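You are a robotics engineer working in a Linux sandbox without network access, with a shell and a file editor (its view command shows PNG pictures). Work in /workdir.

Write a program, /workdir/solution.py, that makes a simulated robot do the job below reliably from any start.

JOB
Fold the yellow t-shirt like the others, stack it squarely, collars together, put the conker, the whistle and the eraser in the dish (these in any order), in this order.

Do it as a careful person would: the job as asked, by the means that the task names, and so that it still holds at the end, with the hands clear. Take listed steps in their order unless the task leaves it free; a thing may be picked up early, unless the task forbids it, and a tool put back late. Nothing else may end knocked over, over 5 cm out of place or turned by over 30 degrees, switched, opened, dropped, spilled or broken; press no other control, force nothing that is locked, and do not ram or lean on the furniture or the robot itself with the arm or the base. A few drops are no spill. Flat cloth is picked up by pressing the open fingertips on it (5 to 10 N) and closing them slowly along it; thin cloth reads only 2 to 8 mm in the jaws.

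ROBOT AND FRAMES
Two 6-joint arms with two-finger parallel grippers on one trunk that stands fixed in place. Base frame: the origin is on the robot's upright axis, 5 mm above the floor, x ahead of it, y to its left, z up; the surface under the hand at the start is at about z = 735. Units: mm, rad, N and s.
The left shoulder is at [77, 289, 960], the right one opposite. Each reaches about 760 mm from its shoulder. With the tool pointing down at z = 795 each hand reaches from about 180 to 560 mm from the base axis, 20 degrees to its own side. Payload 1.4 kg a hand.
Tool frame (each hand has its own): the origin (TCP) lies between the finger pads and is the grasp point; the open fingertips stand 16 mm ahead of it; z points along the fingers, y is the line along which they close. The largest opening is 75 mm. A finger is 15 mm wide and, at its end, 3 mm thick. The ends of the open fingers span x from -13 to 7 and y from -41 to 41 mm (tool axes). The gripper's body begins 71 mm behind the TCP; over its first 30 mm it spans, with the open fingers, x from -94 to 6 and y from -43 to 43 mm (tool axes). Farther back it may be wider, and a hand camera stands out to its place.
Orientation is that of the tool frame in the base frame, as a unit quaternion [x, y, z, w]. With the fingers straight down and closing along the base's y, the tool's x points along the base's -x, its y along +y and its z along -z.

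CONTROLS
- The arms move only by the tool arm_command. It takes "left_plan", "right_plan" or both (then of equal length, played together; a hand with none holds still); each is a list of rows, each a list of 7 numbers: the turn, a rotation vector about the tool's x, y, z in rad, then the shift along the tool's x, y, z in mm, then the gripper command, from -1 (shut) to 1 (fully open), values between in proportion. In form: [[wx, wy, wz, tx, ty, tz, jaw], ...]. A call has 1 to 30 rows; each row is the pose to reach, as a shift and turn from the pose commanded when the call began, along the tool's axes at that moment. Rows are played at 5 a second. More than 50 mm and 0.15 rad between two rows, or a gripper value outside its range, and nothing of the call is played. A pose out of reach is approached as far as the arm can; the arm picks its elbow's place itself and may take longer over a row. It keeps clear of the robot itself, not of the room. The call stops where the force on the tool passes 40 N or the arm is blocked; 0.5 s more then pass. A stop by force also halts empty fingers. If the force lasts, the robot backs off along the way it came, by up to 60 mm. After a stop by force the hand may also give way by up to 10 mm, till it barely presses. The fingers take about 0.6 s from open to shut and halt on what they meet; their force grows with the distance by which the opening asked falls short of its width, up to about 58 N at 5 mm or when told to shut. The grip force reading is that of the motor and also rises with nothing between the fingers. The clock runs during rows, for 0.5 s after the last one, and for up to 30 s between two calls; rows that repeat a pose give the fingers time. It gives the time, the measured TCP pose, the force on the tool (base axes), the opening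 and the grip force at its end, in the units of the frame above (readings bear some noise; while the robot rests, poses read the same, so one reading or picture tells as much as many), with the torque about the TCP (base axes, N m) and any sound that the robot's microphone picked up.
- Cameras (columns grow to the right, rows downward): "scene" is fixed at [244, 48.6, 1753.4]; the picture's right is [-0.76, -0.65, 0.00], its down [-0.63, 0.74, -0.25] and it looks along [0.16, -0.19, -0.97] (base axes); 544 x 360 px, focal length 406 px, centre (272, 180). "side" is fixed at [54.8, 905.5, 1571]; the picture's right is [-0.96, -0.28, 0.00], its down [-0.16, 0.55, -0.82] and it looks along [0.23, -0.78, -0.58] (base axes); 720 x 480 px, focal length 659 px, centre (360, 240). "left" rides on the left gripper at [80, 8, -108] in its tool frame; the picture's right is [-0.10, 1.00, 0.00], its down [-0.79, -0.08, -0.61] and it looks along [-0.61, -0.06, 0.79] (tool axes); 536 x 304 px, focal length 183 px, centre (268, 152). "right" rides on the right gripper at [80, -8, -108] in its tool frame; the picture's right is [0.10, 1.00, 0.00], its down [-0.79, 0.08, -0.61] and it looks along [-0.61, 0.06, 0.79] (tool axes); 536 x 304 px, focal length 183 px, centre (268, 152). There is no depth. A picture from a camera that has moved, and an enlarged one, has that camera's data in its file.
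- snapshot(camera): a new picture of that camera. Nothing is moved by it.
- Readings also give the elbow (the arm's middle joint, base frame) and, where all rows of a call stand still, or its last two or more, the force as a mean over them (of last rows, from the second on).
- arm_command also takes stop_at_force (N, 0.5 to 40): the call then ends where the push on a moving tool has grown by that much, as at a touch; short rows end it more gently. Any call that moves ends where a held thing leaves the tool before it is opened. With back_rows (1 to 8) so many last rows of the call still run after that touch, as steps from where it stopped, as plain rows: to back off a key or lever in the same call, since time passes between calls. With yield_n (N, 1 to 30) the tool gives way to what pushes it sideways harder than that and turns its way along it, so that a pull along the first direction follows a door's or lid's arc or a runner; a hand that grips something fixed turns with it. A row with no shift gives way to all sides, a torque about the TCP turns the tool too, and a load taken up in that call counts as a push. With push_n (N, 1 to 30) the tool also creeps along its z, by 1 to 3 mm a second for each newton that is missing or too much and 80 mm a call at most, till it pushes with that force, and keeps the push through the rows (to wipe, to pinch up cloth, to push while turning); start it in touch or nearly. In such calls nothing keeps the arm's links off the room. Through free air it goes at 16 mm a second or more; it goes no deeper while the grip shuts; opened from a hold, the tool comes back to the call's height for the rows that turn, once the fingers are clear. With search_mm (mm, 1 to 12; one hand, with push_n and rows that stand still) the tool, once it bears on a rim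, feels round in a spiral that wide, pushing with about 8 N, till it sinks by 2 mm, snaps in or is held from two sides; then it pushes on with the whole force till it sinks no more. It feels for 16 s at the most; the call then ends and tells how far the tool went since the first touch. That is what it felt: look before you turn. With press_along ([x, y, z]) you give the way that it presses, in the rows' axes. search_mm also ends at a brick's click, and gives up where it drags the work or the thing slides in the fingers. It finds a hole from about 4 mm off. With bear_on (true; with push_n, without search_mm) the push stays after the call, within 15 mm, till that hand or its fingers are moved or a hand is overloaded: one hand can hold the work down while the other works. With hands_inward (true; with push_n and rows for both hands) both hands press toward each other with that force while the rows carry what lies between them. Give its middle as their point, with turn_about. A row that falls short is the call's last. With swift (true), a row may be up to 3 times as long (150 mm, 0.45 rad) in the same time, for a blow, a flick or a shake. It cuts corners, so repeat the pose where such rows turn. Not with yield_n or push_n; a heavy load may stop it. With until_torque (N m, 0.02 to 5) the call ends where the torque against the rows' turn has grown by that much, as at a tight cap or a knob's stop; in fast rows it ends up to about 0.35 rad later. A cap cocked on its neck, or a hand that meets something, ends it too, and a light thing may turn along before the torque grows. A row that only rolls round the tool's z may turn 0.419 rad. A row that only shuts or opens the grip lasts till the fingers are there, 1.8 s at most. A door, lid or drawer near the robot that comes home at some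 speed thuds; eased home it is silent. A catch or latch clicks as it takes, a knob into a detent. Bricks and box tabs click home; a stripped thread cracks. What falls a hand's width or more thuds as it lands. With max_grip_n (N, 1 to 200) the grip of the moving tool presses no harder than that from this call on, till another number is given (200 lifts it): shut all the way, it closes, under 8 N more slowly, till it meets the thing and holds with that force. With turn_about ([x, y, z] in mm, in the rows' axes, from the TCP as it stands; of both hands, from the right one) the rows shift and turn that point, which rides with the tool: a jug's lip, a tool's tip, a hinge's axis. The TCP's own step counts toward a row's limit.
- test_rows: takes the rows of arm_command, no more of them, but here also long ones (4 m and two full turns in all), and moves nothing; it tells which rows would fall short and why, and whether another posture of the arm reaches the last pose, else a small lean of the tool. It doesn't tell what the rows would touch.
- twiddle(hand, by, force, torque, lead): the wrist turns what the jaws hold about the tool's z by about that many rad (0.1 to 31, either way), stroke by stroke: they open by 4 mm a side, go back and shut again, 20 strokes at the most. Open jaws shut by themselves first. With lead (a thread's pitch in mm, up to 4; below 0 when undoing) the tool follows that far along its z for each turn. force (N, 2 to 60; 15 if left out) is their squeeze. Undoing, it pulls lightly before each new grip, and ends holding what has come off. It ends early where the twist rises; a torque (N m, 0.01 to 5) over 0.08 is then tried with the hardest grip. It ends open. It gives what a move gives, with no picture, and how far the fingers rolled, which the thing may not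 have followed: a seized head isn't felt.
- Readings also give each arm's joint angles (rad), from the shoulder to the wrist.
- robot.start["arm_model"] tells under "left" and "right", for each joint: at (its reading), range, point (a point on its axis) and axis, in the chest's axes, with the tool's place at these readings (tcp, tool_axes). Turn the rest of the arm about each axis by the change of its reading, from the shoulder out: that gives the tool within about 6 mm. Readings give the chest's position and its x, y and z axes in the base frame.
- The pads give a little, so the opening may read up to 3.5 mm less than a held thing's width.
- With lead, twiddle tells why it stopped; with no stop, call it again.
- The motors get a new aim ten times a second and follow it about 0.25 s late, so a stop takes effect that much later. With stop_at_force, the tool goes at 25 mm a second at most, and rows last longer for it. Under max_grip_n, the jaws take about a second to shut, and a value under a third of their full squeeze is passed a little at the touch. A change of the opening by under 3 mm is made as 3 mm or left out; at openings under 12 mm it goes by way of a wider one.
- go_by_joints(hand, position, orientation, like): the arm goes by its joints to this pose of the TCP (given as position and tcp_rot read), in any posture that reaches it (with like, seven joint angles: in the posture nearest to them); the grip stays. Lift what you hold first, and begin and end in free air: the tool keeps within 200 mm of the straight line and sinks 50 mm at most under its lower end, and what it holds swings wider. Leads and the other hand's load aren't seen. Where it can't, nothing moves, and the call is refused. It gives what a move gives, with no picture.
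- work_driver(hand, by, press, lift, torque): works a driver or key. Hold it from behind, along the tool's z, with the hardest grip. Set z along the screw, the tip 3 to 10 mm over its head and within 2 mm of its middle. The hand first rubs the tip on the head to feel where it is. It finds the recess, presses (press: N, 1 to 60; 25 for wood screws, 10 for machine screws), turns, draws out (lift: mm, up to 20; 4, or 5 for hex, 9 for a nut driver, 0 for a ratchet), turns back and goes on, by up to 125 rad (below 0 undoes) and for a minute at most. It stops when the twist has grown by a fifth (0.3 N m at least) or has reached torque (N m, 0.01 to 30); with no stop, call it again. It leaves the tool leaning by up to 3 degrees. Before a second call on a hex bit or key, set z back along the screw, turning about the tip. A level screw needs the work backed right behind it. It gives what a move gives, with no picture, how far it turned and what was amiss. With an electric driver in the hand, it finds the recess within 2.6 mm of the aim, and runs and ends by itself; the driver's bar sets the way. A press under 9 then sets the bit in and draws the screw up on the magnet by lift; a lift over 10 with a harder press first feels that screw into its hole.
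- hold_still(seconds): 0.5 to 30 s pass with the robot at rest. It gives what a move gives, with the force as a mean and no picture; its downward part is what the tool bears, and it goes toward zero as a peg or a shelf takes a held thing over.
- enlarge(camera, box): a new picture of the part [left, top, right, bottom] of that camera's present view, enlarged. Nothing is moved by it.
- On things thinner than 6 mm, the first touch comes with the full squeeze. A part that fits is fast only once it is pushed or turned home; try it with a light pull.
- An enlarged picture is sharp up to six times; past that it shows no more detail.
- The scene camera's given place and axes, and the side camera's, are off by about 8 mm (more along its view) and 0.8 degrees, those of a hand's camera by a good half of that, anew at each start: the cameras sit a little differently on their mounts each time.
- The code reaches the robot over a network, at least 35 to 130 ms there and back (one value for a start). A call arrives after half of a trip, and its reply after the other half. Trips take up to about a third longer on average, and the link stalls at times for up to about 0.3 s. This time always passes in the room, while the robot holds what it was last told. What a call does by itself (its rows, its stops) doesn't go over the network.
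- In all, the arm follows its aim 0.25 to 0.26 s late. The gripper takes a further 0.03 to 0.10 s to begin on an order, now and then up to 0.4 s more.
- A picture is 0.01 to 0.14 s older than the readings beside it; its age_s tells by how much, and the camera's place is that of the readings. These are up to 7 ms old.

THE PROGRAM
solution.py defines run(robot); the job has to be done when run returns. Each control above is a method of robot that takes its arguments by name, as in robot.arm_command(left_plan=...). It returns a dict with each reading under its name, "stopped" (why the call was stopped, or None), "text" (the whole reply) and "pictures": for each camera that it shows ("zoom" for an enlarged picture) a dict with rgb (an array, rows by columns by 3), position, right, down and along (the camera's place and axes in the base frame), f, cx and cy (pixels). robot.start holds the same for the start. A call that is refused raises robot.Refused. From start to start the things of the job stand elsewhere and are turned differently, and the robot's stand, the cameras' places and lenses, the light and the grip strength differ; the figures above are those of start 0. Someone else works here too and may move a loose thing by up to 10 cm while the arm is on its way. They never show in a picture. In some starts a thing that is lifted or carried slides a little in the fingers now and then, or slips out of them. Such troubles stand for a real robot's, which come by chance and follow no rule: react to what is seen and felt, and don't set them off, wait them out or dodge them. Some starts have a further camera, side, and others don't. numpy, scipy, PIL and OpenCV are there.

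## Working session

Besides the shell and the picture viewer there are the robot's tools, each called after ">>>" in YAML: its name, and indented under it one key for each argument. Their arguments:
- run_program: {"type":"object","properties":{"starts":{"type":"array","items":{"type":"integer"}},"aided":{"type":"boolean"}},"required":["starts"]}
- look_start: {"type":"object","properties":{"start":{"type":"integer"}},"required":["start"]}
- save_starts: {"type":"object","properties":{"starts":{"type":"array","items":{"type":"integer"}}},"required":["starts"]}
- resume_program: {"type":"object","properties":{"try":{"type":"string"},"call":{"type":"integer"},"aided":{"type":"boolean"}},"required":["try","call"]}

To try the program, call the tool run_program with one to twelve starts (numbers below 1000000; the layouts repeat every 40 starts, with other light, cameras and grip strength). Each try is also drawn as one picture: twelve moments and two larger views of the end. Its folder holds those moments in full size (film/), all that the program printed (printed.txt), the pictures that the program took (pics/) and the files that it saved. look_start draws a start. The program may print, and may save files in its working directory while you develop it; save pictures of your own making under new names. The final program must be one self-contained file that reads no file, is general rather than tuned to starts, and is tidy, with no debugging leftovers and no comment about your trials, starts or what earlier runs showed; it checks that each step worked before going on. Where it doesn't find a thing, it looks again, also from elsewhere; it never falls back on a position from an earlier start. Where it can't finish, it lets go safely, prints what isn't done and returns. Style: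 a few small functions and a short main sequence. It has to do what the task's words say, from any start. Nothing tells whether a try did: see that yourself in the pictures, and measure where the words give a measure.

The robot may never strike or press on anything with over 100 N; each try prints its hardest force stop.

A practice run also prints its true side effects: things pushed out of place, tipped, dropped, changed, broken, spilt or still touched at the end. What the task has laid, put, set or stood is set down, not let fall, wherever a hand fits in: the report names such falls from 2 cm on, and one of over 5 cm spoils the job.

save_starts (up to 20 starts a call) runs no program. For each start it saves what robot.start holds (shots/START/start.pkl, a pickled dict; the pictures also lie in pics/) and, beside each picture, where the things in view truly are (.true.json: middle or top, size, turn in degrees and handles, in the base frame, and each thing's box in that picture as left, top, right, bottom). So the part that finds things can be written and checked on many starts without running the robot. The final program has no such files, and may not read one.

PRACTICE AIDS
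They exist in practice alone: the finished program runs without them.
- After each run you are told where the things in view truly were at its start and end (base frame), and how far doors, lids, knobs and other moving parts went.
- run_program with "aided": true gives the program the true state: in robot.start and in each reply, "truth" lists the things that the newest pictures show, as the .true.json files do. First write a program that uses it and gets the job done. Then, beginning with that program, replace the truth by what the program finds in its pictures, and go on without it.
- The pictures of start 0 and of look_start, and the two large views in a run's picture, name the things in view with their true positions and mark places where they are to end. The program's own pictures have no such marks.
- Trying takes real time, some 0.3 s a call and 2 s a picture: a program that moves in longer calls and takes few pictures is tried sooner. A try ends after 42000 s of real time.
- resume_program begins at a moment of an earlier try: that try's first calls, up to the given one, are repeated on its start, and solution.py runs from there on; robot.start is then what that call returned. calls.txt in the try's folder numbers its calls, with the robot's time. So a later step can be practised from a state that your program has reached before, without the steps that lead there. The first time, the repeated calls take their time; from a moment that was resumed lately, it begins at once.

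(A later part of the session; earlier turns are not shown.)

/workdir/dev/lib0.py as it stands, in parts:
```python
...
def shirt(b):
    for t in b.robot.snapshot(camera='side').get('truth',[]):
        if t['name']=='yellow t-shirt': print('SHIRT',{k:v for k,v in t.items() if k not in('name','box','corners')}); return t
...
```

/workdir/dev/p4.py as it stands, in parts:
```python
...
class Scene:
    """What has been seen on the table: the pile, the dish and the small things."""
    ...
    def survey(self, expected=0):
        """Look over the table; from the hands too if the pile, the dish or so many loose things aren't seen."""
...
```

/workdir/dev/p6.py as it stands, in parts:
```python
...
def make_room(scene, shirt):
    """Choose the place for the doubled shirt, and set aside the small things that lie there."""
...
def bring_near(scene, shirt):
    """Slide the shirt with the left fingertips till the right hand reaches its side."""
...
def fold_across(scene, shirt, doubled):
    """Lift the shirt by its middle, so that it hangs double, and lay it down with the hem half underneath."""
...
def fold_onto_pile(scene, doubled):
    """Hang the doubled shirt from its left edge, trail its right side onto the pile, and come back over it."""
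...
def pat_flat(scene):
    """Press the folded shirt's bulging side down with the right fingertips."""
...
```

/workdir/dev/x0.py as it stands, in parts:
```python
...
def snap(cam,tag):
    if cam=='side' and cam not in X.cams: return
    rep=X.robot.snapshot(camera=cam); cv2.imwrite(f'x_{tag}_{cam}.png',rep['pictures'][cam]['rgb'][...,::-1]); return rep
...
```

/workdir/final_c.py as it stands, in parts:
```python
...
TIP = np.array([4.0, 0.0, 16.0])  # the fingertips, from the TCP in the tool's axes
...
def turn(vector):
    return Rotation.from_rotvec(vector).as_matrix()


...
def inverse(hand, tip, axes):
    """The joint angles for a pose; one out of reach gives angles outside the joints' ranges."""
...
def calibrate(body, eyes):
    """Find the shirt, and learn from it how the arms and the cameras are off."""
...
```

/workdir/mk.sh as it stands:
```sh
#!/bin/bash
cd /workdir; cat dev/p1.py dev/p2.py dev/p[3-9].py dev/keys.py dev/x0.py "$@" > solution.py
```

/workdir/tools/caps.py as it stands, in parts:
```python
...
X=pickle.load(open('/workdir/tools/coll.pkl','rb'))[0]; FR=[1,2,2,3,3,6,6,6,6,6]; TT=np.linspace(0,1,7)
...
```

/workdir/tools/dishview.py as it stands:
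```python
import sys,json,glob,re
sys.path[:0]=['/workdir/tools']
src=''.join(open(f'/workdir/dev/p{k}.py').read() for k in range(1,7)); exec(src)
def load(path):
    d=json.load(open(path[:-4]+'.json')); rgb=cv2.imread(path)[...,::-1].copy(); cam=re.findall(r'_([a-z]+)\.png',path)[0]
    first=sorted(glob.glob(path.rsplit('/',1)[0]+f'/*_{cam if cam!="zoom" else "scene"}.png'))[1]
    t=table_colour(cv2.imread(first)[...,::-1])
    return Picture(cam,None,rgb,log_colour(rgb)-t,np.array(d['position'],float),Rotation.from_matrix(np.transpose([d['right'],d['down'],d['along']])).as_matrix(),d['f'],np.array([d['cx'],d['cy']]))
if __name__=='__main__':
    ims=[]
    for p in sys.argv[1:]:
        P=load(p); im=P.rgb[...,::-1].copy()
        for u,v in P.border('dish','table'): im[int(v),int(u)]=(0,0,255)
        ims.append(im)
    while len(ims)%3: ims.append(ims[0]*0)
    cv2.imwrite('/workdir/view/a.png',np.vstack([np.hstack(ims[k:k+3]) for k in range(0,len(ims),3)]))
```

>>> run_program:
  starts: [700,701,702,703,704,705,706,707,708,709,710,711]

```text
start 700: the program ran to its end; ended at 281 s after 131 calls; force stops 0; side effects: none; picture: runs/047_start700/film.png
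truly, at the start (base frame, mm): yellow t-shirt middle [460.0, 310.0, 739.0], its own corners (two of the hem, then the upper outer ends) [[215.0, 458.0, 739.0], [242.0, 126.0, 739.0], [593.0, 68.0, 740.0], [554.0, 571.0, 740.0]], the middle of its top edge [662.0, 326.0, 739.0], 100% lying open; conker middle [413.0, -15.0, 749.0], turned -90.0 degrees; finds dish top [403.0, -217.0, 741.0], turned -81.0 degrees; whistle middle [358.0, -89.0, 746.0], turned 63.0 degrees; eraser middle [297.0, 24.0, 745.0], turned 105.0 degrees; dish middle [403.0, -217.0, 751.0], turned -81.0 degrees; folded green t-shirt middle [597.0, -129.0, 789.0], turned -76.0 degrees; folded white t-shirt middle [603.0, -130.0, 768.0], turned -75.0 degrees; folded blue t-shirt middle [608.0, -124.0, 747.0], turned -78.0 degrees
truly, at the end (base frame, mm): yellow t-shirt middle [593.0, -127.0, 812.0], its own corners (two of the hem, then the upper outer ends) [[675.0, -52.0, 801.0], [704.0, -114.0, 801.0], [610.0, -59.0, 800.0], [618.0, -164.0, 808.0]], the middle of its top edge [674.0, -106.0, 806.0], 25% lying open; conker middle [401.0, -184.0, 753.0], turned 131.0 degrees; finds dish top [403.0, -217.0, 741.0], turned -81.0 degrees; whistle middle [378.0, -246.0, 750.0], turned 99.0 degrees; eraser middle [429.0, -242.0, 749.0], turned -66.0 degrees

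start 701: the program ran to its end; ended at 335 s after 155 calls; force stops 0; side effects: none; picture: runs/047_start701/film.png
truly, at the start (base frame, mm): yellow t-shirt middle [564.0, 347.0, 747.0], its own corners (two of the hem, then the upper outer ends) [[345.0, 530.0, 747.0], [320.0, 198.0, 747.0], [659.0, 86.0, 748.0], [697.0, 590.0, 748.0]], the middle of its top edge [766.0, 331.0, 746.0], 100% lying open; conker middle [408.0, 12.0, 757.0], turned -27.0 degrees; finds dish top [367.0, -172.0, 749.0], turned -91.0 degrees; whistle middle [327.0, -19.0, 754.0], turned 118.0 degrees; eraser middle [384.0, 152.0, 753.0], turned 8.0 degrees; dish middle [367.0, -172.0, 759.0], turned -91.0 degrees
truly, at the end (base frame, mm): yellow t-shirt middle [579.0, -99.0, 820.0], its own corners (two of the hem, then the upper outer ends) [[687.0, -55.0, 809.0], [663.0, -102.0, 809.0], [602.0, -39.0, 808.0], [612.0, -135.0, 817.0]], the middle of its top edge [683.0, -116.0, 809.0], 26% lying open; conker middle [366.0, -133.0, 761.0], turned 83.0 degrees; finds dish top [367.0, -172.0, 749.0], turned -91.0 degrees; whistle middle [337.0, -188.0, 758.0], turned -53.0 degrees; eraser middle [379.0, -201.0, 757.0], turned 89.0 degrees

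start 702: the program ran to its end; ended at 261 s after 130 calls; force stops 0; side effects: none; picture: runs/047_start702/film.png
truly, at the start (base frame, mm): yellow t-shirt middle [543.0, 237.0, 739.0], its own corners (two of the hem, then the upper outer ends) [[313.0, 407.0, 739.0], [309.0, 74.0, 739.0], [654.0, -17.0, 740.0], [661.0, 488.0, 740.0]], the middle of its top edge [745.0, 234.0, 739.0], 100% lying open; conker middle [403.0, -110.0, 749.0], turned 121.0 degrees; finds dish top [374.0, -277.0, 741.0], turned -94.0 degrees; whistle middle [332.0, -105.0, 746.0], turned -139.0 degrees; eraser middle [438.0, 18.0, 745.0], turned -14.0 degrees; dish middle [374.0, -277.0, 751.0], turned -94.0 degrees; folded green t-shirt middle [578.0, -176.0, 789.0], turned -86.0 degrees; folded white t-shirt middle [584.0, -182.0, 768.0], turned -85.0 degrees; folded blue t-shirt middle [587.0, -177.0, 747.0], turned -88.0 degrees
truly, at the end (base frame, mm): yellow t-shirt middle [568.0, -177.0, 812.0], its own corners (two of the hem, then the upper outer ends) [[673.0, -117.0, 802.0], [673.0, -181.0, 801.0], [577.0, -109.0, 800.0], [601.0, -210.0, 811.0]], the middle of its top edge [670.0, -180.0, 813.0], 25% lying open; conker middle [373.0, -247.0, 753.0], turned -148.0 degrees; finds dish top [374.0, -277.0, 741.0], turned -94.0 degrees; whistle middle [386.0, -302.0, 750.0], turned -59.0 degrees; eraser middle [347.0, -299.0, 749.0], turned -126.0 degrees

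start 703: the program ran to its end; ended at 359 s after 171 calls; force stops 0; side effects: none; picture: runs/047_start703/film.png
truly, at the start (base frame, mm): yellow t-shirt middle [561.0, 333.0, 746.0], its own corners (two of the hem, then the upper outer ends) [[343.0, 518.0, 746.0], [316.0, 186.0, 746.0], [654.0, 72.0, 747.0], [695.0, 575.0, 747.0]], the middle of its top edge [763.0, 316.0, 746.0], 100% lying open; conker middle [321.0, -30.0, 756.0], turned -92.0 degrees; finds dish top [372.0, -184.0, 748.0], turned -94.0 degrees; whistle middle [433.0, 36.0, 753.0], turned 69.0 degrees; eraser middle [334.0, 87.0, 752.0], turned 48.0 degrees; dish middle [372.0, -184.0, 758.0], turned -94.0 degrees; folded green t-shirt middle [574.0, -132.0, 796.0], turned -89.0 degrees; folded white t-shirt middle [580.0, -134.0, 775.0], turned -88.0 degrees; folded blue t-shirt middle [586.0, -130.0, 754.0], turned -90.0 degrees
truly, at the end (base frame, mm): yellow t-shirt middle [569.0, -133.0, 817.0], its own corners (two of the hem, then the upper outer ends) [[678.0, -80.0, 809.0], [683.0, -152.0, 808.0], [593.0, -76.0, 807.0], [595.0, -171.0, 816.0]], the middle of its top edge [666.0, -131.0, 816.0], 27% lying open; conker middle [371.0, -156.0, 760.0], turned 28.0 degrees; finds dish top [373.0, -183.0, 748.0], turned -93.0 degrees; whistle middle [349.0, -207.0, 757.0], turned -72.0 degrees; eraser middle [393.0, -205.0, 756.0], turned 87.0 degrees
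Trying again, as a small thing is no longer where it was

start 704: the program ran to its end; ended at 192 s after 92 calls; force stops 0; side effects: none; picture: runs/047_start704/film.png
truly, at the start (base frame, mm): yellow t-shirt middle [480.0, 430.0, 743.0], its own corners (two of the hem, then the upper outer ends) [[241.0, 587.0, 742.0], [256.0, 254.0, 743.0], [605.0, 183.0, 743.0], [583.0, 687.0, 743.0]], the middle of its top edge [682.0, 439.0, 742.0], 100% lying open; conker middle [322.0, 94.0, 752.0], turned 171.0 degrees; finds dish top [401.0, -102.0, 744.0], turned -83.0 degrees; whistle middle [422.0, 39.0, 749.0], turned 8.0 degrees; eraser middle [502.0, 157.0, 748.0], turned -46.0 degrees; dish middle [401.0, -102.0, 754.0], turned -83.0 degrees
truly, at the end (base frame, mm): yellow t-shirt middle [425.0, 230.0, 749.0], its own corners (two of the hem, then the upper outer ends) [[573.0, 115.0, 742.0], [248.0, 138.0, 739.0], [299.0, 167.0, 767.0], [608.0, 209.0, 742.0]], the middle of its top edge [406.0, 126.0, 748.0], 48% lying open; conker middle [329.0, -22.0, 753.0], turned 133.0 degrees; finds dish top [401.0, -102.0, 744.0], turned -83.0 degrees; whistle middle [422.0, 39.0, 749.0], turned 8.0 degrees; eraser middle [358.0, 19.0, 748.0], turned -97.0 degrees
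Not done: folding and stacking the t-shirt, and putting the conker, the whistle and the eraser in the dish; the right hand fell short of its goal.

start 705: the program ran to its end; ended at 273 s after 137 calls; force stops 0; side effects: none; picture: runs/047_start705/film.png
truly, at the start (base frame, mm): yellow t-shirt middle [497.0, 254.0, 735.0], its own corners (two of the hem, then the upper outer ends) [[273.0, 430.0, 735.0], [259.0, 97.0, 736.0], [602.0, -3.0, 736.0], [622.0, 501.0, 736.0]], the middle of its top edge [700.0, 245.0, 735.0], 100% lying open; conker middle [283.0, -32.0, 745.0], turned -23.0 degrees; finds dish top [312.0, -241.0, 737.0], turned -86.0 degrees; whistle middle [443.0, -7.0, 742.0], turned -127.0 degrees; eraser middle [343.0, -32.0, 741.0], turned 6.0 degrees; dish middle [312.0, -241.0, 747.0], turned -86.0 degrees; folded green t-shirt middle [532.0, -176.0, 785.0], turned -82.0 degrees; folded white t-shirt middle [538.0, -177.0, 764.0], turned -81.0 degrees; folded blue t-shirt middle [543.0, -172.0, 743.0], turned -84.0 degrees
truly, at the end (base frame, mm): yellow t-shirt middle [526.0, -179.0, 809.0], its own corners (two of the hem, then the upper outer ends) [[614.0, -121.0, 797.0], [626.0, -169.0, 797.0], [560.0, -109.0, 796.0], [562.0, -205.0, 805.0]], the middle of its top edge [628.0, -165.0, 809.0], 25% lying open; conker middle [307.0, -210.0, 749.0], turned -121.0 degrees; finds dish top [312.0, -241.0, 737.0], turned -86.0 degrees; whistle middle [293.0, -259.0, 746.0], turned -75.0 degrees; eraser middle [330.0, -263.0, 745.0], turned -87.0 degrees
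Trying again, as a small thing is no longer where it was

start 706: the program ran to its end; ended at 123 s after 62 calls; force stops 0; side effects: none; picture: runs/047_start706/film.png
truly, at the start (base frame, mm): yellow t-shirt middle [608.0, 279.0, 750.0], its own corners (two of the hem, then the upper outer ends) [[410.0, 485.0, 749.0], [349.0, 158.0, 750.0], [674.0, 10.0, 750.0], [767.0, 506.0, 750.0]], the middle of its top edge [807.0, 242.0, 749.0], 100% lying open; conker middle [304.0, -87.0, 759.0], turned 29.0 degrees; finds dish top [372.0, -205.0, 751.0], turned -96.0 degrees; whistle middle [383.0, -88.0, 756.0], turned 39.0 degrees; eraser middle [414.0, -1.0, 755.0], turned -132.0 degrees; dish middle [372.0, -205.0, 761.0], turned -96.0 degrees; folded green t-shirt middle [598.0, -102.0, 799.0], turned -104.0 degrees; folded white t-shirt middle [599.0, -114.0, 778.0], turned -102.0 degrees; folded blue t-shirt middle [605.0, -111.0, 757.0], turned -105.0 degrees
truly, at the end (base frame, mm): yellow t-shirt middle [439.0, 174.0, 754.0], its own corners (two of the hem, then the upper outer ends) [[588.0, 70.0, 749.0], [288.0, 77.0, 721.0], [310.0, 104.0, 767.0], [608.0, 173.0, 748.0]], the middle of its top edge [437.0, 61.0, 755.0], 47% lying open; conker middle [304.0, -87.0, 759.0], turned 29.0 degrees; finds dish top [372.0, -205.0, 751.0], turned -96.0 degrees; whistle middle [383.0, -88.0, 756.0], turned 39.0 degrees; eraser middle [414.0, -1.0, 755.0], turned -132.0 degrees
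Not done: folding and stacking the t-shirt, and putting the conker, the whistle and the eraser in the dish; the right hand fell short of its goal.

start 707: the program ran to its end; ended at 271 s after 134 calls; force stops 0; side effects: none; picture: runs/047_start707/film.png
truly, at the start (base frame, mm): yellow t-shirt middle [547.0, 187.0, 751.0], its own corners (two of the hem, then the upper outer ends) [[343.0, 387.0, 751.0], [293.0, 57.0, 752.0], [623.0, -79.0, 752.0], [698.0, 420.0, 752.0]], the middle of its top edge [748.0, 157.0, 751.0], 100% lying open; conker middle [326.0, -188.0, 761.0], turned -96.0 degrees; finds dish top [306.0, -293.0, 753.0], turned -94.0 degrees; whistle middle [393.0, -11.0, 758.0], turned -30.0 degrees; eraser middle [320.0, -40.0, 757.0], turned -31.0 degrees; dish middle [306.0, -293.0, 763.0], turned -94.0 degrees; folded green t-shirt middle [537.0, -216.0, 801.0], turned -75.0 degrees; folded white t-shirt middle [543.0, -223.0, 780.0], turned -74.0 degrees; folded blue t-shirt middle [547.0, -214.0, 759.0], turned -77.0 degrees
truly, at the end (base frame, mm): yellow t-shirt middle [528.0, -218.0, 824.0], its own corners (two of the hem, then the upper outer ends) [[600.0, -133.0, 813.0], [615.0, -206.0, 815.0], [583.0, -162.0, 813.0], [550.0, -248.0, 821.0]], the middle of its top edge [627.0, -178.0, 814.0], 27% lying open; conker middle [305.0, -261.0, 765.0], turned -100.0 degrees; finds dish top [306.0, -293.0, 753.0], turned -94.0 degrees; whistle middle [320.0, -313.0, 762.0], turned -70.0 degrees; eraser middle [283.0, -318.0, 761.0], turned -123.0 degrees; dish middle [306.0, -293.0, 763.0], turned -94.0 degrees

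start 708: the program ran to its end; ended at 283 s after 136 calls; force stops 0; side effects: none; picture: runs/047_start708/film.png
truly, at the start (base frame, mm): yellow t-shirt middle [590.0, 242.0, 748.0], its own corners (two of the hem, then the upper outer ends) [[378.0, 432.0, 747.0], [342.0, 101.0, 748.0], [677.0, -21.0, 749.0], [731.0, 481.0, 749.0]], the middle of its top edge [792.0, 220.0, 747.0], 100% lying open; conker middle [426.0, -132.0, 758.0], turned 84.0 degrees; finds dish top [367.0, -267.0, 750.0], turned -94.0 degrees; whistle middle [332.0, -100.0, 755.0], turned 115.0 degrees; eraser middle [408.0, -29.0, 754.0], turned 103.0 degrees; dish middle [367.0, -267.0, 760.0], turned -94.0 degrees; folded green t-shirt middle [589.0, -164.0, 798.0], turned -90.0 degrees; folded white t-shirt middle [595.0, -168.0, 776.0], turned -89.0 degrees; folded blue t-shirt middle [599.0, -164.0, 756.0], turned -92.0 degrees
truly, at the end (base frame, mm): yellow t-shirt middle [586.0, -164.0, 821.0], its own corners (two of the hem, then the upper outer ends) [[685.0, -107.0, 818.0], [694.0, -197.0, 809.0], [616.0, -118.0, 809.0], [607.0, -195.0, 817.0]], the middle of its top edge [695.0, -163.0, 818.0], 26% lying open; conker middle [364.0, -238.0, 762.0], turned 164.0 degrees; finds dish top [366.0, -267.0, 750.0], turned -95.0 degrees; whistle middle [378.0, -291.0, 759.0], turned 110.0 degrees; eraser middle [338.0, -285.0, 758.0], turned -79.0 degrees

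start 709: the program ran to its end; ended at 388 s after 200 calls; force stops 0; side effects: none; picture: runs/047_start709/film.png
truly, at the start (base frame, mm): yellow t-shirt middle [651.0, 197.0, 733.0], its own corners (two of the hem, then the upper outer ends) [[440.0, 389.0, 733.0], [402.0, 58.0, 733.0], [736.0, -67.0, 734.0], [794.0, 435.0, 734.0]], the middle of its top edge [853.0, 174.0, 733.0], 100% lying open; conker middle [492.0, -180.0, 743.0], turned -107.0 degrees; finds dish top [434.0, -299.0, 735.0], turned -9.0 degrees; whistle middle [435.0, -13.0, 740.0], turned -144.0 degrees; eraser middle [405.0, 39.0, 739.0], turned -8.0 degrees; dish middle [434.0, -299.0, 745.0], turned -9.0 degrees; folded green t-shirt middle [657.0, -194.0, 783.0], turned -87.0 degrees; folded white t-shirt middle [663.0, -196.0, 762.0], turned -86.0 degrees; folded blue t-shirt middle [669.0, -192.0, 741.0], turned -88.0 degrees
truly, at the end (base frame, mm): yellow t-shirt middle [649.0, -201.0, 807.0], its own corners (two of the hem, then the upper outer ends) [[759.0, -126.0, 795.0], [739.0, -288.0, 775.0], [660.0, -205.0, 794.0], [663.0, -228.0, 807.0]], the middle of its top edge [754.0, -200.0, 819.0], 27% lying open; conker middle [395.0, -291.0, 747.0], turned -118.0 degrees; finds dish top [435.0, -299.0, 735.0], turned -9.0 degrees; whistle middle [444.0, -325.0, 744.0], turned -14.0 degrees; eraser middle [476.0, -288.0, 755.0], turned -10.0 degrees

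start 710: the program ran to its end; ended at 362 s after 167 calls; force stops 0; side effects: none; picture: runs/047_start710/film.png
truly, at the start (base frame, mm): yellow t-shirt middle [578.0, 267.0, 748.0], its own corners (two of the hem, then the upper outer ends) [[377.0, 470.0, 747.0], [322.0, 141.0, 748.0], [650.0, -1.0, 748.0], [733.0, 497.0, 748.0]], the middle of its top edge [778.0, 234.0, 747.0], 100% lying open; conker middle [363.0, -56.0, 757.0], turned -79.0 degrees; finds dish top [357.0, -215.0, 749.0], turned -100.0 degrees; whistle middle [409.0, -7.0, 754.0], turned -174.0 degrees; eraser middle [373.0, 86.0, 753.0], turned -106.0 degrees; dish middle [357.0, -215.0, 759.0], turned -100.0 degrees; folded green t-shirt middle [563.0, -175.0, 797.0], turned -97.0 degrees; folded white t-shirt middle [566.0, -183.0, 776.0], turned -96.0 degrees; folded blue t-shirt middle [571.0, -179.0, 755.0], turned -98.0 degrees
truly, at the end (base frame, mm): yellow t-shirt middle [550.0, -177.0, 820.0], its own corners (two of the hem, then the upper outer ends) [[655.0, -163.0, 810.0], [648.0, -223.0, 809.0], [597.0, -136.0, 809.0], [558.0, -220.0, 820.0]], the middle of its top edge [656.0, -186.0, 822.0], 26% lying open; conker middle [360.0, -185.0, 761.0], turned 2.0 degrees; finds dish top [357.0, -215.0, 749.0], turned -100.0 degrees; whistle middle [368.0, -239.0, 758.0], turned -77.0 degrees; eraser middle [339.0, -233.0, 757.0], turned -100.0 degrees
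Trying again, as a small thing is no longer where it was

start 711: the program ran to its end; ended at 298 s after 138 calls; force stops 0; side effects: none; picture: runs/047_start711/film.png
truly, at the start (base frame, mm): yellow t-shirt middle [531.0, 325.0, 737.0], its own corners (two of the hem, then the upper outer ends) [[323.0, 519.0, 737.0], [281.0, 189.0, 737.0], [614.0, 60.0, 738.0], [670.0, 559.0, 736.0]], the middle of its top edge [733.0, 300.0, 737.0], 100% lying open; conker middle [372.0, -74.0, 747.0], turned 26.0 degrees; finds dish top [377.0, -190.0, 739.0], turned -98.0 degrees; whistle middle [312.0, -56.0, 744.0], turned -104.0 degrees; eraser middle [405.0, 18.0, 743.0], turned 98.0 degrees; dish middle [377.0, -190.0, 749.0], turned -98.0 degrees; folded green t-shirt middle [596.0, -77.0, 787.0], turned -76.0 degrees; folded white t-shirt middle [602.0, -81.0, 766.0], turned -75.0 degrees; folded blue t-shirt middle [606.0, -72.0, 745.0], turned -77.0 degrees
truly, at the end (base frame, mm): yellow t-shirt middle [582.0, -70.0, 809.0], its own corners (two of the hem, then the upper outer ends) [[680.0, -18.0, 800.0], [695.0, -62.0, 799.0], [599.0, -2.0, 798.0], [614.0, -112.0, 807.0]], the middle of its top edge [681.0, -53.0, 806.0], 26% lying open; conker middle [378.0, -161.0, 751.0], turned 114.0 degrees; finds dish top [377.0, -190.0, 739.0], turned -98.0 degrees; whistle middle [396.0, -219.0, 748.0], turned 131.0 degrees; eraser middle [352.0, -214.0, 747.0], turned -96.0 degrees
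```

```bash
cd /workdir && for n in 704 706; do echo == $n; tail -16 runs/047_start$n/calls.txt | cut -c1-420; ls runs/047_start$n runs/047_start$n/film | head -40 | tr '\n' ' '; done; python3 tools/fin.py 047
```

```text
== 704
77 148.1 s snapshot
78 149.4 s arm_command
79 158.8 s arm_command
80 160.3 s arm_command
81 166.3 s arm_command
82 170.4 s arm_command
83 172.3 s arm_command
84 173.1 s go_by_joints
85 174.3 s arm_command
86 175.3 s arm_command
87 177.2 s arm_command
88 182.4 s arm_command
89 185.6 s arm_command
90 186.4 s go_by_joints
91 188.7 s arm_command
92 191.9 s arm_command
runs/047_start704: calls.txt film film.png pics printed.txt solution.py  runs/047_start704/film: 00_0s.png 01_19s.png 02_32s.png 03_55s.png 04_58s.png 05_81s.png 06_89s.png 07_102s.png 08_123s.png 09_139s.png 10_159s.png 11_192s.png == 706
47 81.1 s snapshot
48 82.4 s arm_command
49 87.2 s arm_command
50 88.5 s arm_command
51 94.0 s arm_command
52 98.0 s arm_command
53 104.5 s arm_command
54 105.3 s go_by_joints
55 106.4 s arm_command
56 107.4 s arm_command
57 109.2 s arm_command
58 114.1 s arm_command
59 117.2 s arm_command
60 118.0 s go_by_joints
61 120.2 s arm_command
62 123.4 s arm_command
runs/047_start706: calls.txt film film.png pics printed.txt solution.py  runs/047_start706/film: 00_0s.png 01_5s.png 02_16s.png 03_30s.png 04_42s.png 05_54s.png 06_57s.png 07_71s.png 08_81s.png 09_94s.png 10_114s.png 11_123s.png 700 edges off [8. 4.] [2. 6.] size [212. 180.] green [218. 178.]
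701 edges off [ 1. -5.] [2. 0.] size [221. 186.] green [220. 181.]
702 edges off [3. 1.] [-1.  6.] size [217. 184.] green [221. 179.]
703 edges off [ 3. -2.] [5. 2.] size [225. 188.] green [223. 184.]
704 edges off [-186.  256.] [ 25. 471.] size [431. 396.] green [219. 181.]
705 edges off [ 2. -3.] [10.  6.] size [225. 188.] green [217. 179.]
706 edges off [-193.  215.] [ -1. 423.] size [416. 389.] green [223. 181.]
707 edges off [-1. -6.] [ 5. 15.] size [229. 202.] green [224. 180.]
708 edges off [ 6. -4.] [4. 5.] size [223. 191.] green [224. 182.]
709 edges off [  7. -23.] [-1. 13.] size [209. 212.] green [216. 176.]
710 edges off [-2. -9.] [-5.  2.] size [218. 193.] green [221. 182.]
711 edges off [-1.  9.] [-3. 15.] size [222. 189.] green [224. 182.]
```

View /workdir/runs/047_start706/film.png

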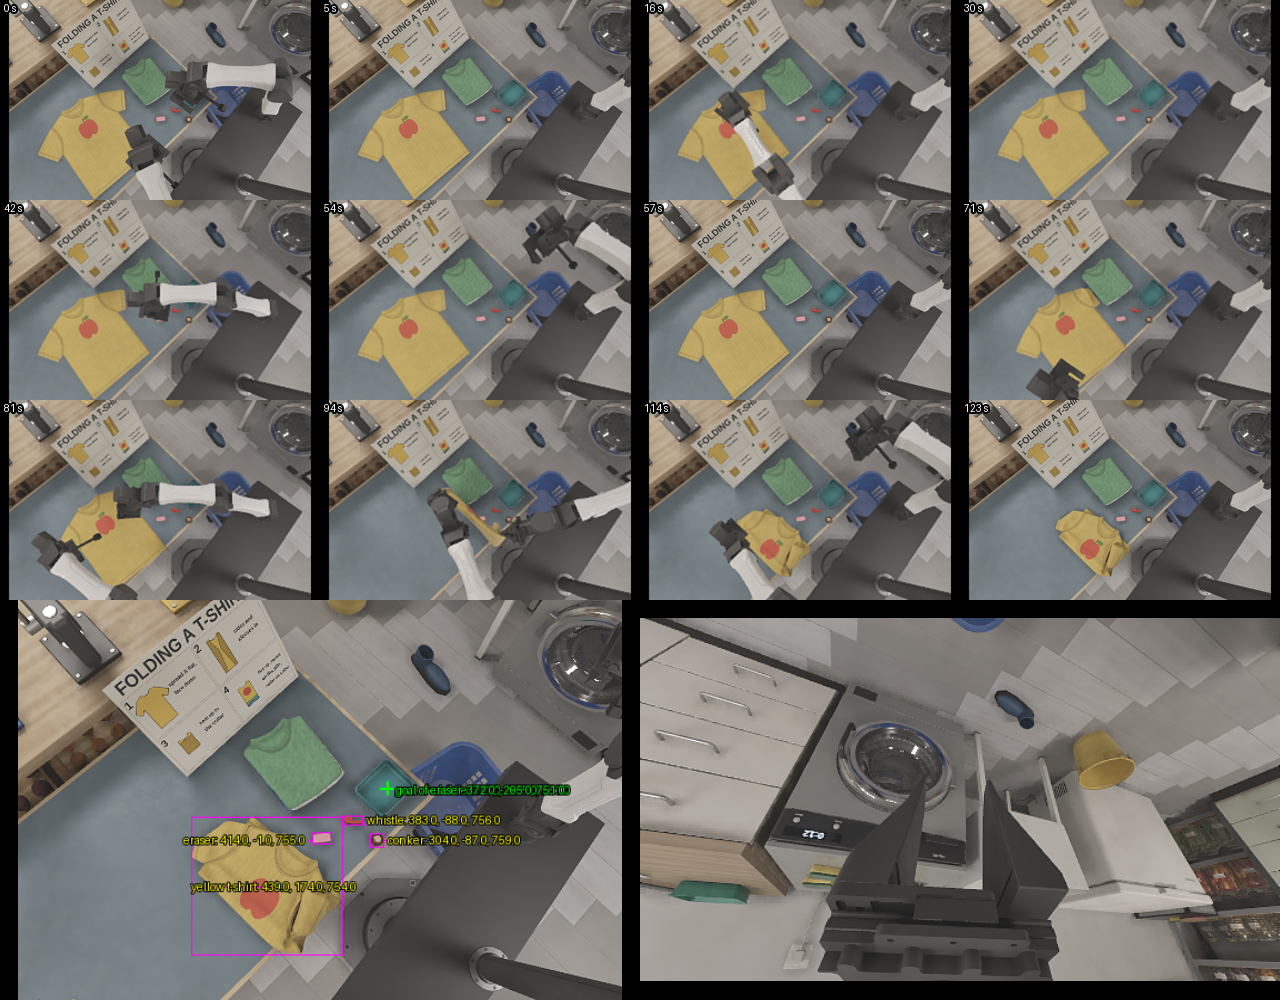

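View /workdir/view/a.png

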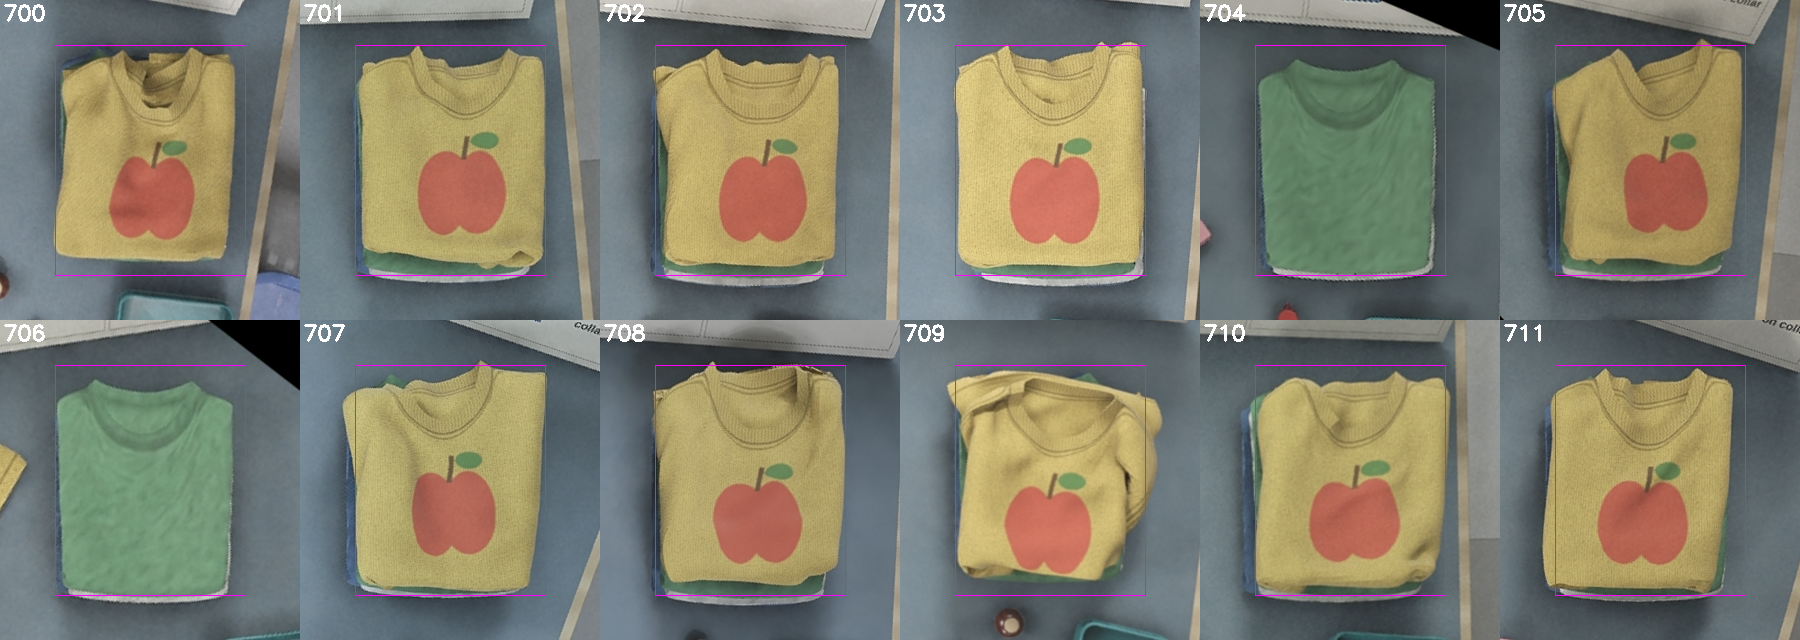

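```bash
cd /workdir && cat tools/caps.py; cat > dev/e16.py <<'E'

def experiment(robot):
    real=robot.arm_command
    class Spy:
        def __getattr__(s,k): return getattr(robot,k)
        def arm_command(s,**k):
            r=real(**k)
            ks=[q for q in r if 'out of reach' in q]
            if ks:
                print('SHORT',[f.name for f in traceback.extract_stack()[-8:-3]],[(q,r[q]) for q in ks]); print(r['text'])
                for h,arm in X.body.arms.items():
                    if h+'_plan' in k:
                        o,F=arm.command
                        for row in k[h+'_plan']:
                            A=F@turn(row[:3]); p=o+F@row[3:6]; print('  ROW',h,p.round(),np.round(inverse(h,p+A@TIP,A),3).tolist())
                snap('scene','short%d'%X.n); snap('side','short%d'%X.n); X.n+=1
            return r
    scene=Scene(Spy()); shirt=calibrate(scene.body,scene.eyes); scene.height=shirt.origin[2]; scene.survey(3)
    place=make_room(scene,shirt); doubled=fold_across(scene,bring_near(scene,shirt),place); scene.survey()
    fold_onto_pile(scene,doubled); pat_flat(scene)
E
./mk.sh dev/e16.py; cat runs/047_start709/calls.txt | awk '{printf "%s:%s:%s ",$1,$2,substr($4,1,3)}' | cut -c1-2500; ls runs/047_start709/pics/*.png | xargs -n1 basename | tr '\n' ' '
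```

```text
import sys,pickle,numpy as np; sys.path[:0]=['/workdir/dev']
from lib0 import MOUNT,rv
def frames(h,q):
    s=-1 if h=="left" else 1
    steps=[([0,0,0],[0,0,s],q[0]),([20,0,0],[0,1,0],q[1]),([0,0,264],[0,1,0],q[3]-np.pi/2),([245,0,60],[0,1,0],q[4]),([74,0,0],[0,0,-s],q[5]-np.pi/2),([0,0,0],[s,0,0],q[6])]
    p=MOUNT[h].copy();R=np.eye(3);F=[]
    for t,a,v in steps:
        p=p+R@t; R=R@rv(np.array(a)*v); F.append((p,R))
    F.append((p+R@[166.3,0,-44],R@np.array([[0,0,1],[0,1,0],[-1,0,0.]]))); return F
X=pickle.load(open('/workdir/tools/coll.pkl','rb'))[0]; FR=[1,2,2,3,3,6,6,6,6,6]; TT=np.linspace(0,1,7)
NAMES=['upper','elbow','fore','w1','w2','hand','bodyA','bodyB','fingers','boom']
def balls(h,q):
    F=frames(h,q); L=X[:,None,:3]+TT[None,:,None]*(X[:,3:6]-X[:,:3])[:,None]
    return np.vstack([F[f][0]+L[c]@F[f][1].T for c,f in enumerate(FR)]),np.repeat(X[:,6],7)
def gap(ql,qr):
    (a,r),(b,_)=balls('left',ql),balls('right',qr); d=np.linalg.norm(a[:,None]-b,axis=2)-r[:,None]-r; i,j=np.unravel_index(d.argmin(),d.shape)
    return d.min(),NAMES[i//7],NAMES[j//7]
def beam(h,q):
    a,r=balls(h,q); a=a[21:]; r=r[21:]; dx=a[:,0]-170; dz=np.maximum(a[:,2]-880,800-a[:,2])
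    d=np.hypot(np.maximum(dx,0),np.maximum(dz,0))+np.minimum(np.maximum(dx,dz),0)-r
    return d.min(),NAMES[3+d.argmin()//7]
def table(h,q,z):
    a,r=balls(h,q); d=a[:,2]-r-z; d[56:63]=99; return d.min(),NAMES[d.argmin()//7]
1:2.0:arm 2:5.2:arm 3:5.2:sna 4:8.6:arm 5:10.8:arm 6:10.9:sna 7:12.5:arm 8:12.6:sna 9:14.6:arm 10:14.6:sna 11:16.5:arm 12:16.6:sna 13:19.2:arm 14:19.2:sna 15:23.6:arm 16:23.6:sna 17:27.2:arm 18:30.4:arm 19:33.6:arm 20:35.7:arm 21:35.8:sna 22:37.8:arm 23:37.9:sna 24:42.1:arm 25:42.2:sna 26:44.8:arm 27:44.9:sna 28:47.0:arm 29:47.1:sna 30:48.7:arm 31:48.7:sna 32:54.0:arm 33:57.2:arm 34:57.3:sna 35:57.3:sna 36:57.4:enl 37:57.5:sna 38:61.6:arm 39:68.2:arm 40:69.4:arm 41:70.8:arm 42:70.8:sna 43:73.8:arm 44:78.0:arm 45:81.4:arm 46:82.9:arm 47:89.4:arm 48:91.2:arm 49:94.4:arm 50:94.4:sna 51:94.5:sna 52:94.5:enl 53:98.2:arm 54:100.6:arm 55:102.0:arm 56:102.0:sna 57:105.4:arm 58:109.7:arm 59:113.0:arm 60:114.4:arm 61:118.0:arm 62:121.1:arm 63:121.2:sna 64:121.3:sna 65:121.3:enl 66:124.5:arm 67:127.1:arm 68:131.7:arm 69:134.9:arm 70:138.1:arm 71:138.2:sna 72:141.6:arm 73:144.9:arm 74:145.0:sna 75:145.1:sna 76:146.5:arm 77:150.7:arm 78:152.1:arm 79:157.3:arm 80:161.2:arm 81:163.9:arm 82:167.1:arm 83:169.3:arm 84:172.4:arm 85:172.5:sna 86:172.6:enl 87:172.7:sna 88:172.7:sna 89:172.8:enl 90:176.2:arm 91:179.9:arm 92:180.0:sna 93:180.0:sna 94:181.3:arm 95:185.4:arm 96:186.7:arm 97:193.5:arm 98:196.1:arm 99:197.2:arm 100:200.6:arm 101:203.8:arm 102:206.1:arm 103:209.1:arm 104:212.7:arm 105:216.1:arm 106:219.2:arm 107:222.4:arm 108:224.6:arm 109:231.2:arm 110:234.5:arm 111:237.3:arm 112:240.5:arm 113:240.5:sna 114:240.6:enl 115:240.7:sna 116:240.8:sna 117:240.8:enl 118:244.0:arm 119:246.0:arm 120:246.0:sna 121:247.6:arm 122:247.7:sna 123:249.2:arm 124:249.3:sna 125:251.9:arm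 126:255.1:arm 127:258.2:arm 128:260.0:arm 129:260.1:sna 130:261.6:arm 131:261.7:sna 132:263.3:arm 133:263.3:sna 134:265.9:arm 135:269.1:arm 136:272.6:arm 137:274.9:arm 138:276.2:arm 139:276.3:sna 140:279.5:arm 141:284.3:arm 142:284.4:sna 143:287.8:arm 144:289.1:arm 145:291.1:arm 146:294.3:arm 147:294.3:sna 148:294.4:sna 149:294.5:enl 150:297.7:arm 151:299.7:arm 152:299.8:sna 153:301.4:arm 154:301.4:sna 155:303.0:arm 156:303.1:sna 157:305.8:arm 158:309.1:arm 159:312.3:arm 160:314.1:arm 161:314.2:sna 162:315.8:arm 163:315.9:sna 164:317.4:arm 165:317.5:sna 166:320.1:arm 167:323.4:arm 168:326.9:arm 169:328.8:arm 170:330.1:arm 171:330.2:sna 172:333.5:arm 173:339.1:arm 174:339.2:sna 175:342.8:arm 176:344.1:arm 177:345.7:arm 178:348.9:arm 179:348.9:sna 180:349.0:sna 181:349.1:enl 182:352.7:arm 183:354.6:arm 184:356.0:arm 185:356.1:sna 186:357.9:arm 187:363.4:arm 188:364.8:arm 189:364.8:sna 190:368.3:arm 191:3
000_left.png 000_right.png 000_scene.png 000_side.png 004_scene.png 008_left.png 010_left.png 012_left.png 015_left.png 017_left.png 020_left.png 027_right.png 029_right.png 032_right.png 034_right.png 036_right.png 039_right.png 043_scene.png 044_scene.png 045_zoom.png 046_scene.png 052_left.png 063_scene.png 064_scene.png 065_zoom.png 070_left.png 079_scene.png 080_scene.png 081_zoom.png 088_scene.png 091_left.png 092_right.png 105_scene.png 106_zoom.png 107_scene.png 108_scene.png 109_zoom.png 112_left.png 113_right.png 138_scene.png 139_zoom.png 140_scene.png 141_scene.png 142_zoom.png 145_right.png 147_right.png 149_right.png 155_left.png 157_left.png 159_left.png 166_right.png 170_right.png 175_scene.png 176_scene.png 177_zoom.png 180_right.png 182_right.png 184_right.png 190_left.png 192_left.png 194_left.png 201_right.png 204_right.png 210_scene.png 211_scene.png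 212_zoom.png 216_right.png 220_right.png 225_right.png 230_scene.png 231_scene.png 232_zoom.png 
```

View /workdir/runs/047_start709/film.png

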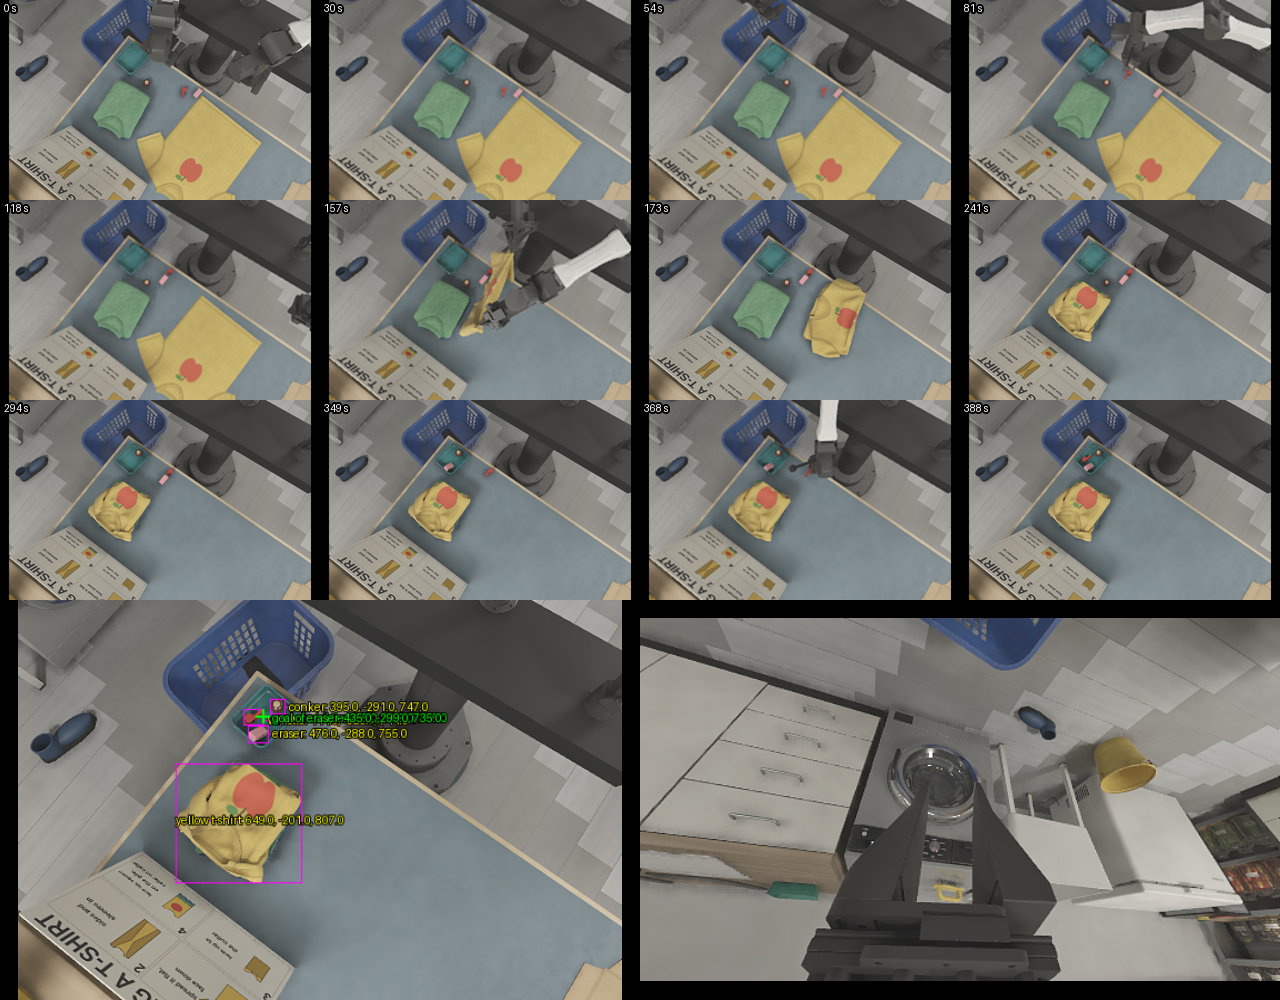

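>>> run_program:
  starts: [704,706,709]
  aided: true

```text
start 704: the program ran to its end; ended at 173 s after 89 calls; force stops 0; side effects: child tee is still touched; picture: runs/048_start704/film.png
truly, at the start (base frame, mm): yellow t-shirt middle [480.0, 430.0, 743.0], its own corners (two of the hem, then the upper outer ends) [[241.0, 587.0, 742.0], [256.0, 254.0, 743.0], [605.0, 183.0, 743.0], [583.0, 687.0, 743.0]], the middle of its top edge [682.0, 439.0, 742.0], 100% lying open; conker middle [322.0, 94.0, 752.0], turned 171.0 degrees; finds dish top [401.0, -102.0, 744.0], turned -83.0 degrees; whistle middle [422.0, 39.0, 749.0], turned 8.0 degrees; eraser middle [502.0, 157.0, 748.0], turned -46.0 degrees; dish middle [401.0, -102.0, 754.0], turned -83.0 degrees
truly, at the end (base frame, mm): yellow t-shirt middle [424.0, 233.0, 750.0], its own corners (two of the hem, then the upper outer ends) [[571.0, 128.0, 742.0], [252.0, 164.0, 738.0], [290.0, 183.0, 781.0], [603.0, 218.0, 742.0]], the middle of its top edge [416.0, 127.0, 745.0], 46% lying open; conker middle [329.0, -24.0, 753.0], turned -129.0 degrees; finds dish top [401.0, -102.0, 744.0], turned -83.0 degrees; whistle middle [422.0, 39.0, 749.0], turned 8.0 degrees; eraser middle [362.0, 20.0, 748.0], turned -83.0 degrees; folded blue t-shirt middle [604.0, 8.0, 750.0], turned -83.0 degrees; folded green t-shirt middle [593.0, 7.0, 792.0], turned -81.0 degrees; folded white t-shirt middle [600.0, 3.0, 771.0], turned -80.0 degrees; folding card middle [847.0, 81.0, 873.0], turned -85.0 degrees; dish middle [401.0, -102.0, 754.0], turned -83.0 degrees

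start 706: the program ran to its end; ended at 180 s after 99 calls; force stops 0; side effects: none; picture: runs/048_start706/film.png
truly, at the start (base frame, mm): yellow t-shirt middle [608.0, 279.0, 750.0], its own corners (two of the hem, then the upper outer ends) [[410.0, 485.0, 749.0], [349.0, 158.0, 750.0], [674.0, 10.0, 750.0], [767.0, 506.0, 750.0]], the middle of its top edge [807.0, 242.0, 749.0], 100% lying open; conker middle [304.0, -87.0, 759.0], turned 29.0 degrees; finds dish top [372.0, -205.0, 751.0], turned -96.0 degrees; whistle middle [383.0, -88.0, 756.0], turned 39.0 degrees; eraser middle [414.0, -1.0, 755.0], turned -132.0 degrees; dish middle [372.0, -205.0, 761.0], turned -96.0 degrees; folded green t-shirt middle [598.0, -102.0, 799.0], turned -104.0 degrees; folded white t-shirt middle [599.0, -114.0, 778.0], turned -102.0 degrees; folded blue t-shirt middle [605.0, -111.0, 757.0], turned -105.0 degrees
truly, at the end (base frame, mm): yellow t-shirt middle [587.0, -100.0, 821.0], its own corners (two of the hem, then the upper outer ends) [[710.0, -58.0, 813.0], [685.0, -137.0, 811.0], [622.0, -58.0, 811.0], [610.0, -137.0, 820.0]], the middle of its top edge [682.0, -119.0, 817.0], 26% lying open; conker middle [304.0, -87.0, 759.0], turned 29.0 degrees; finds dish top [372.0, -205.0, 751.0], turned -96.0 degrees; whistle middle [383.0, -88.0, 756.0], turned 39.0 degrees; eraser middle [414.0, -1.0, 755.0], turned -132.0 degrees

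start 709: the program ran to its end; ended at 234 s after 127 calls; force stops 0; side effects: none; picture: runs/048_start709/film.png
truly, at the start (base frame, mm): yellow t-shirt middle [651.0, 197.0, 733.0], its own corners (two of the hem, then the upper outer ends) [[440.0, 389.0, 733.0], [402.0, 58.0, 733.0], [736.0, -67.0, 734.0], [794.0, 435.0, 734.0]], the middle of its top edge [853.0, 174.0, 733.0], 100% lying open; conker middle [492.0, -180.0, 743.0], turned -107.0 degrees; finds dish top [434.0, -299.0, 735.0], turned -9.0 degrees; whistle middle [435.0, -13.0, 740.0], turned -144.0 degrees; eraser middle [405.0, 39.0, 739.0], turned -8.0 degrees; dish middle [434.0, -299.0, 745.0], turned -9.0 degrees; folded green t-shirt middle [657.0, -194.0, 783.0], turned -87.0 degrees; folded white t-shirt middle [663.0, -196.0, 762.0], turned -86.0 degrees; folded blue t-shirt middle [669.0, -192.0, 741.0], turned -88.0 degrees
truly, at the end (base frame, mm): yellow t-shirt middle [649.0, -197.0, 807.0], its own corners (two of the hem, then the upper outer ends) [[757.0, -129.0, 795.0], [760.0, -211.0, 795.0], [619.0, -160.0, 794.0], [684.0, -231.0, 804.0]], the middle of its top edge [718.0, -206.0, 825.0], 26% lying open; conker middle [492.0, -180.0, 743.0], turned -107.0 degrees; finds dish top [434.0, -299.0, 735.0], turned -9.0 degrees; whistle middle [430.0, -198.0, 740.0], turned -176.0 degrees; eraser middle [431.0, -126.0, 739.0], turned -25.0 degrees
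```

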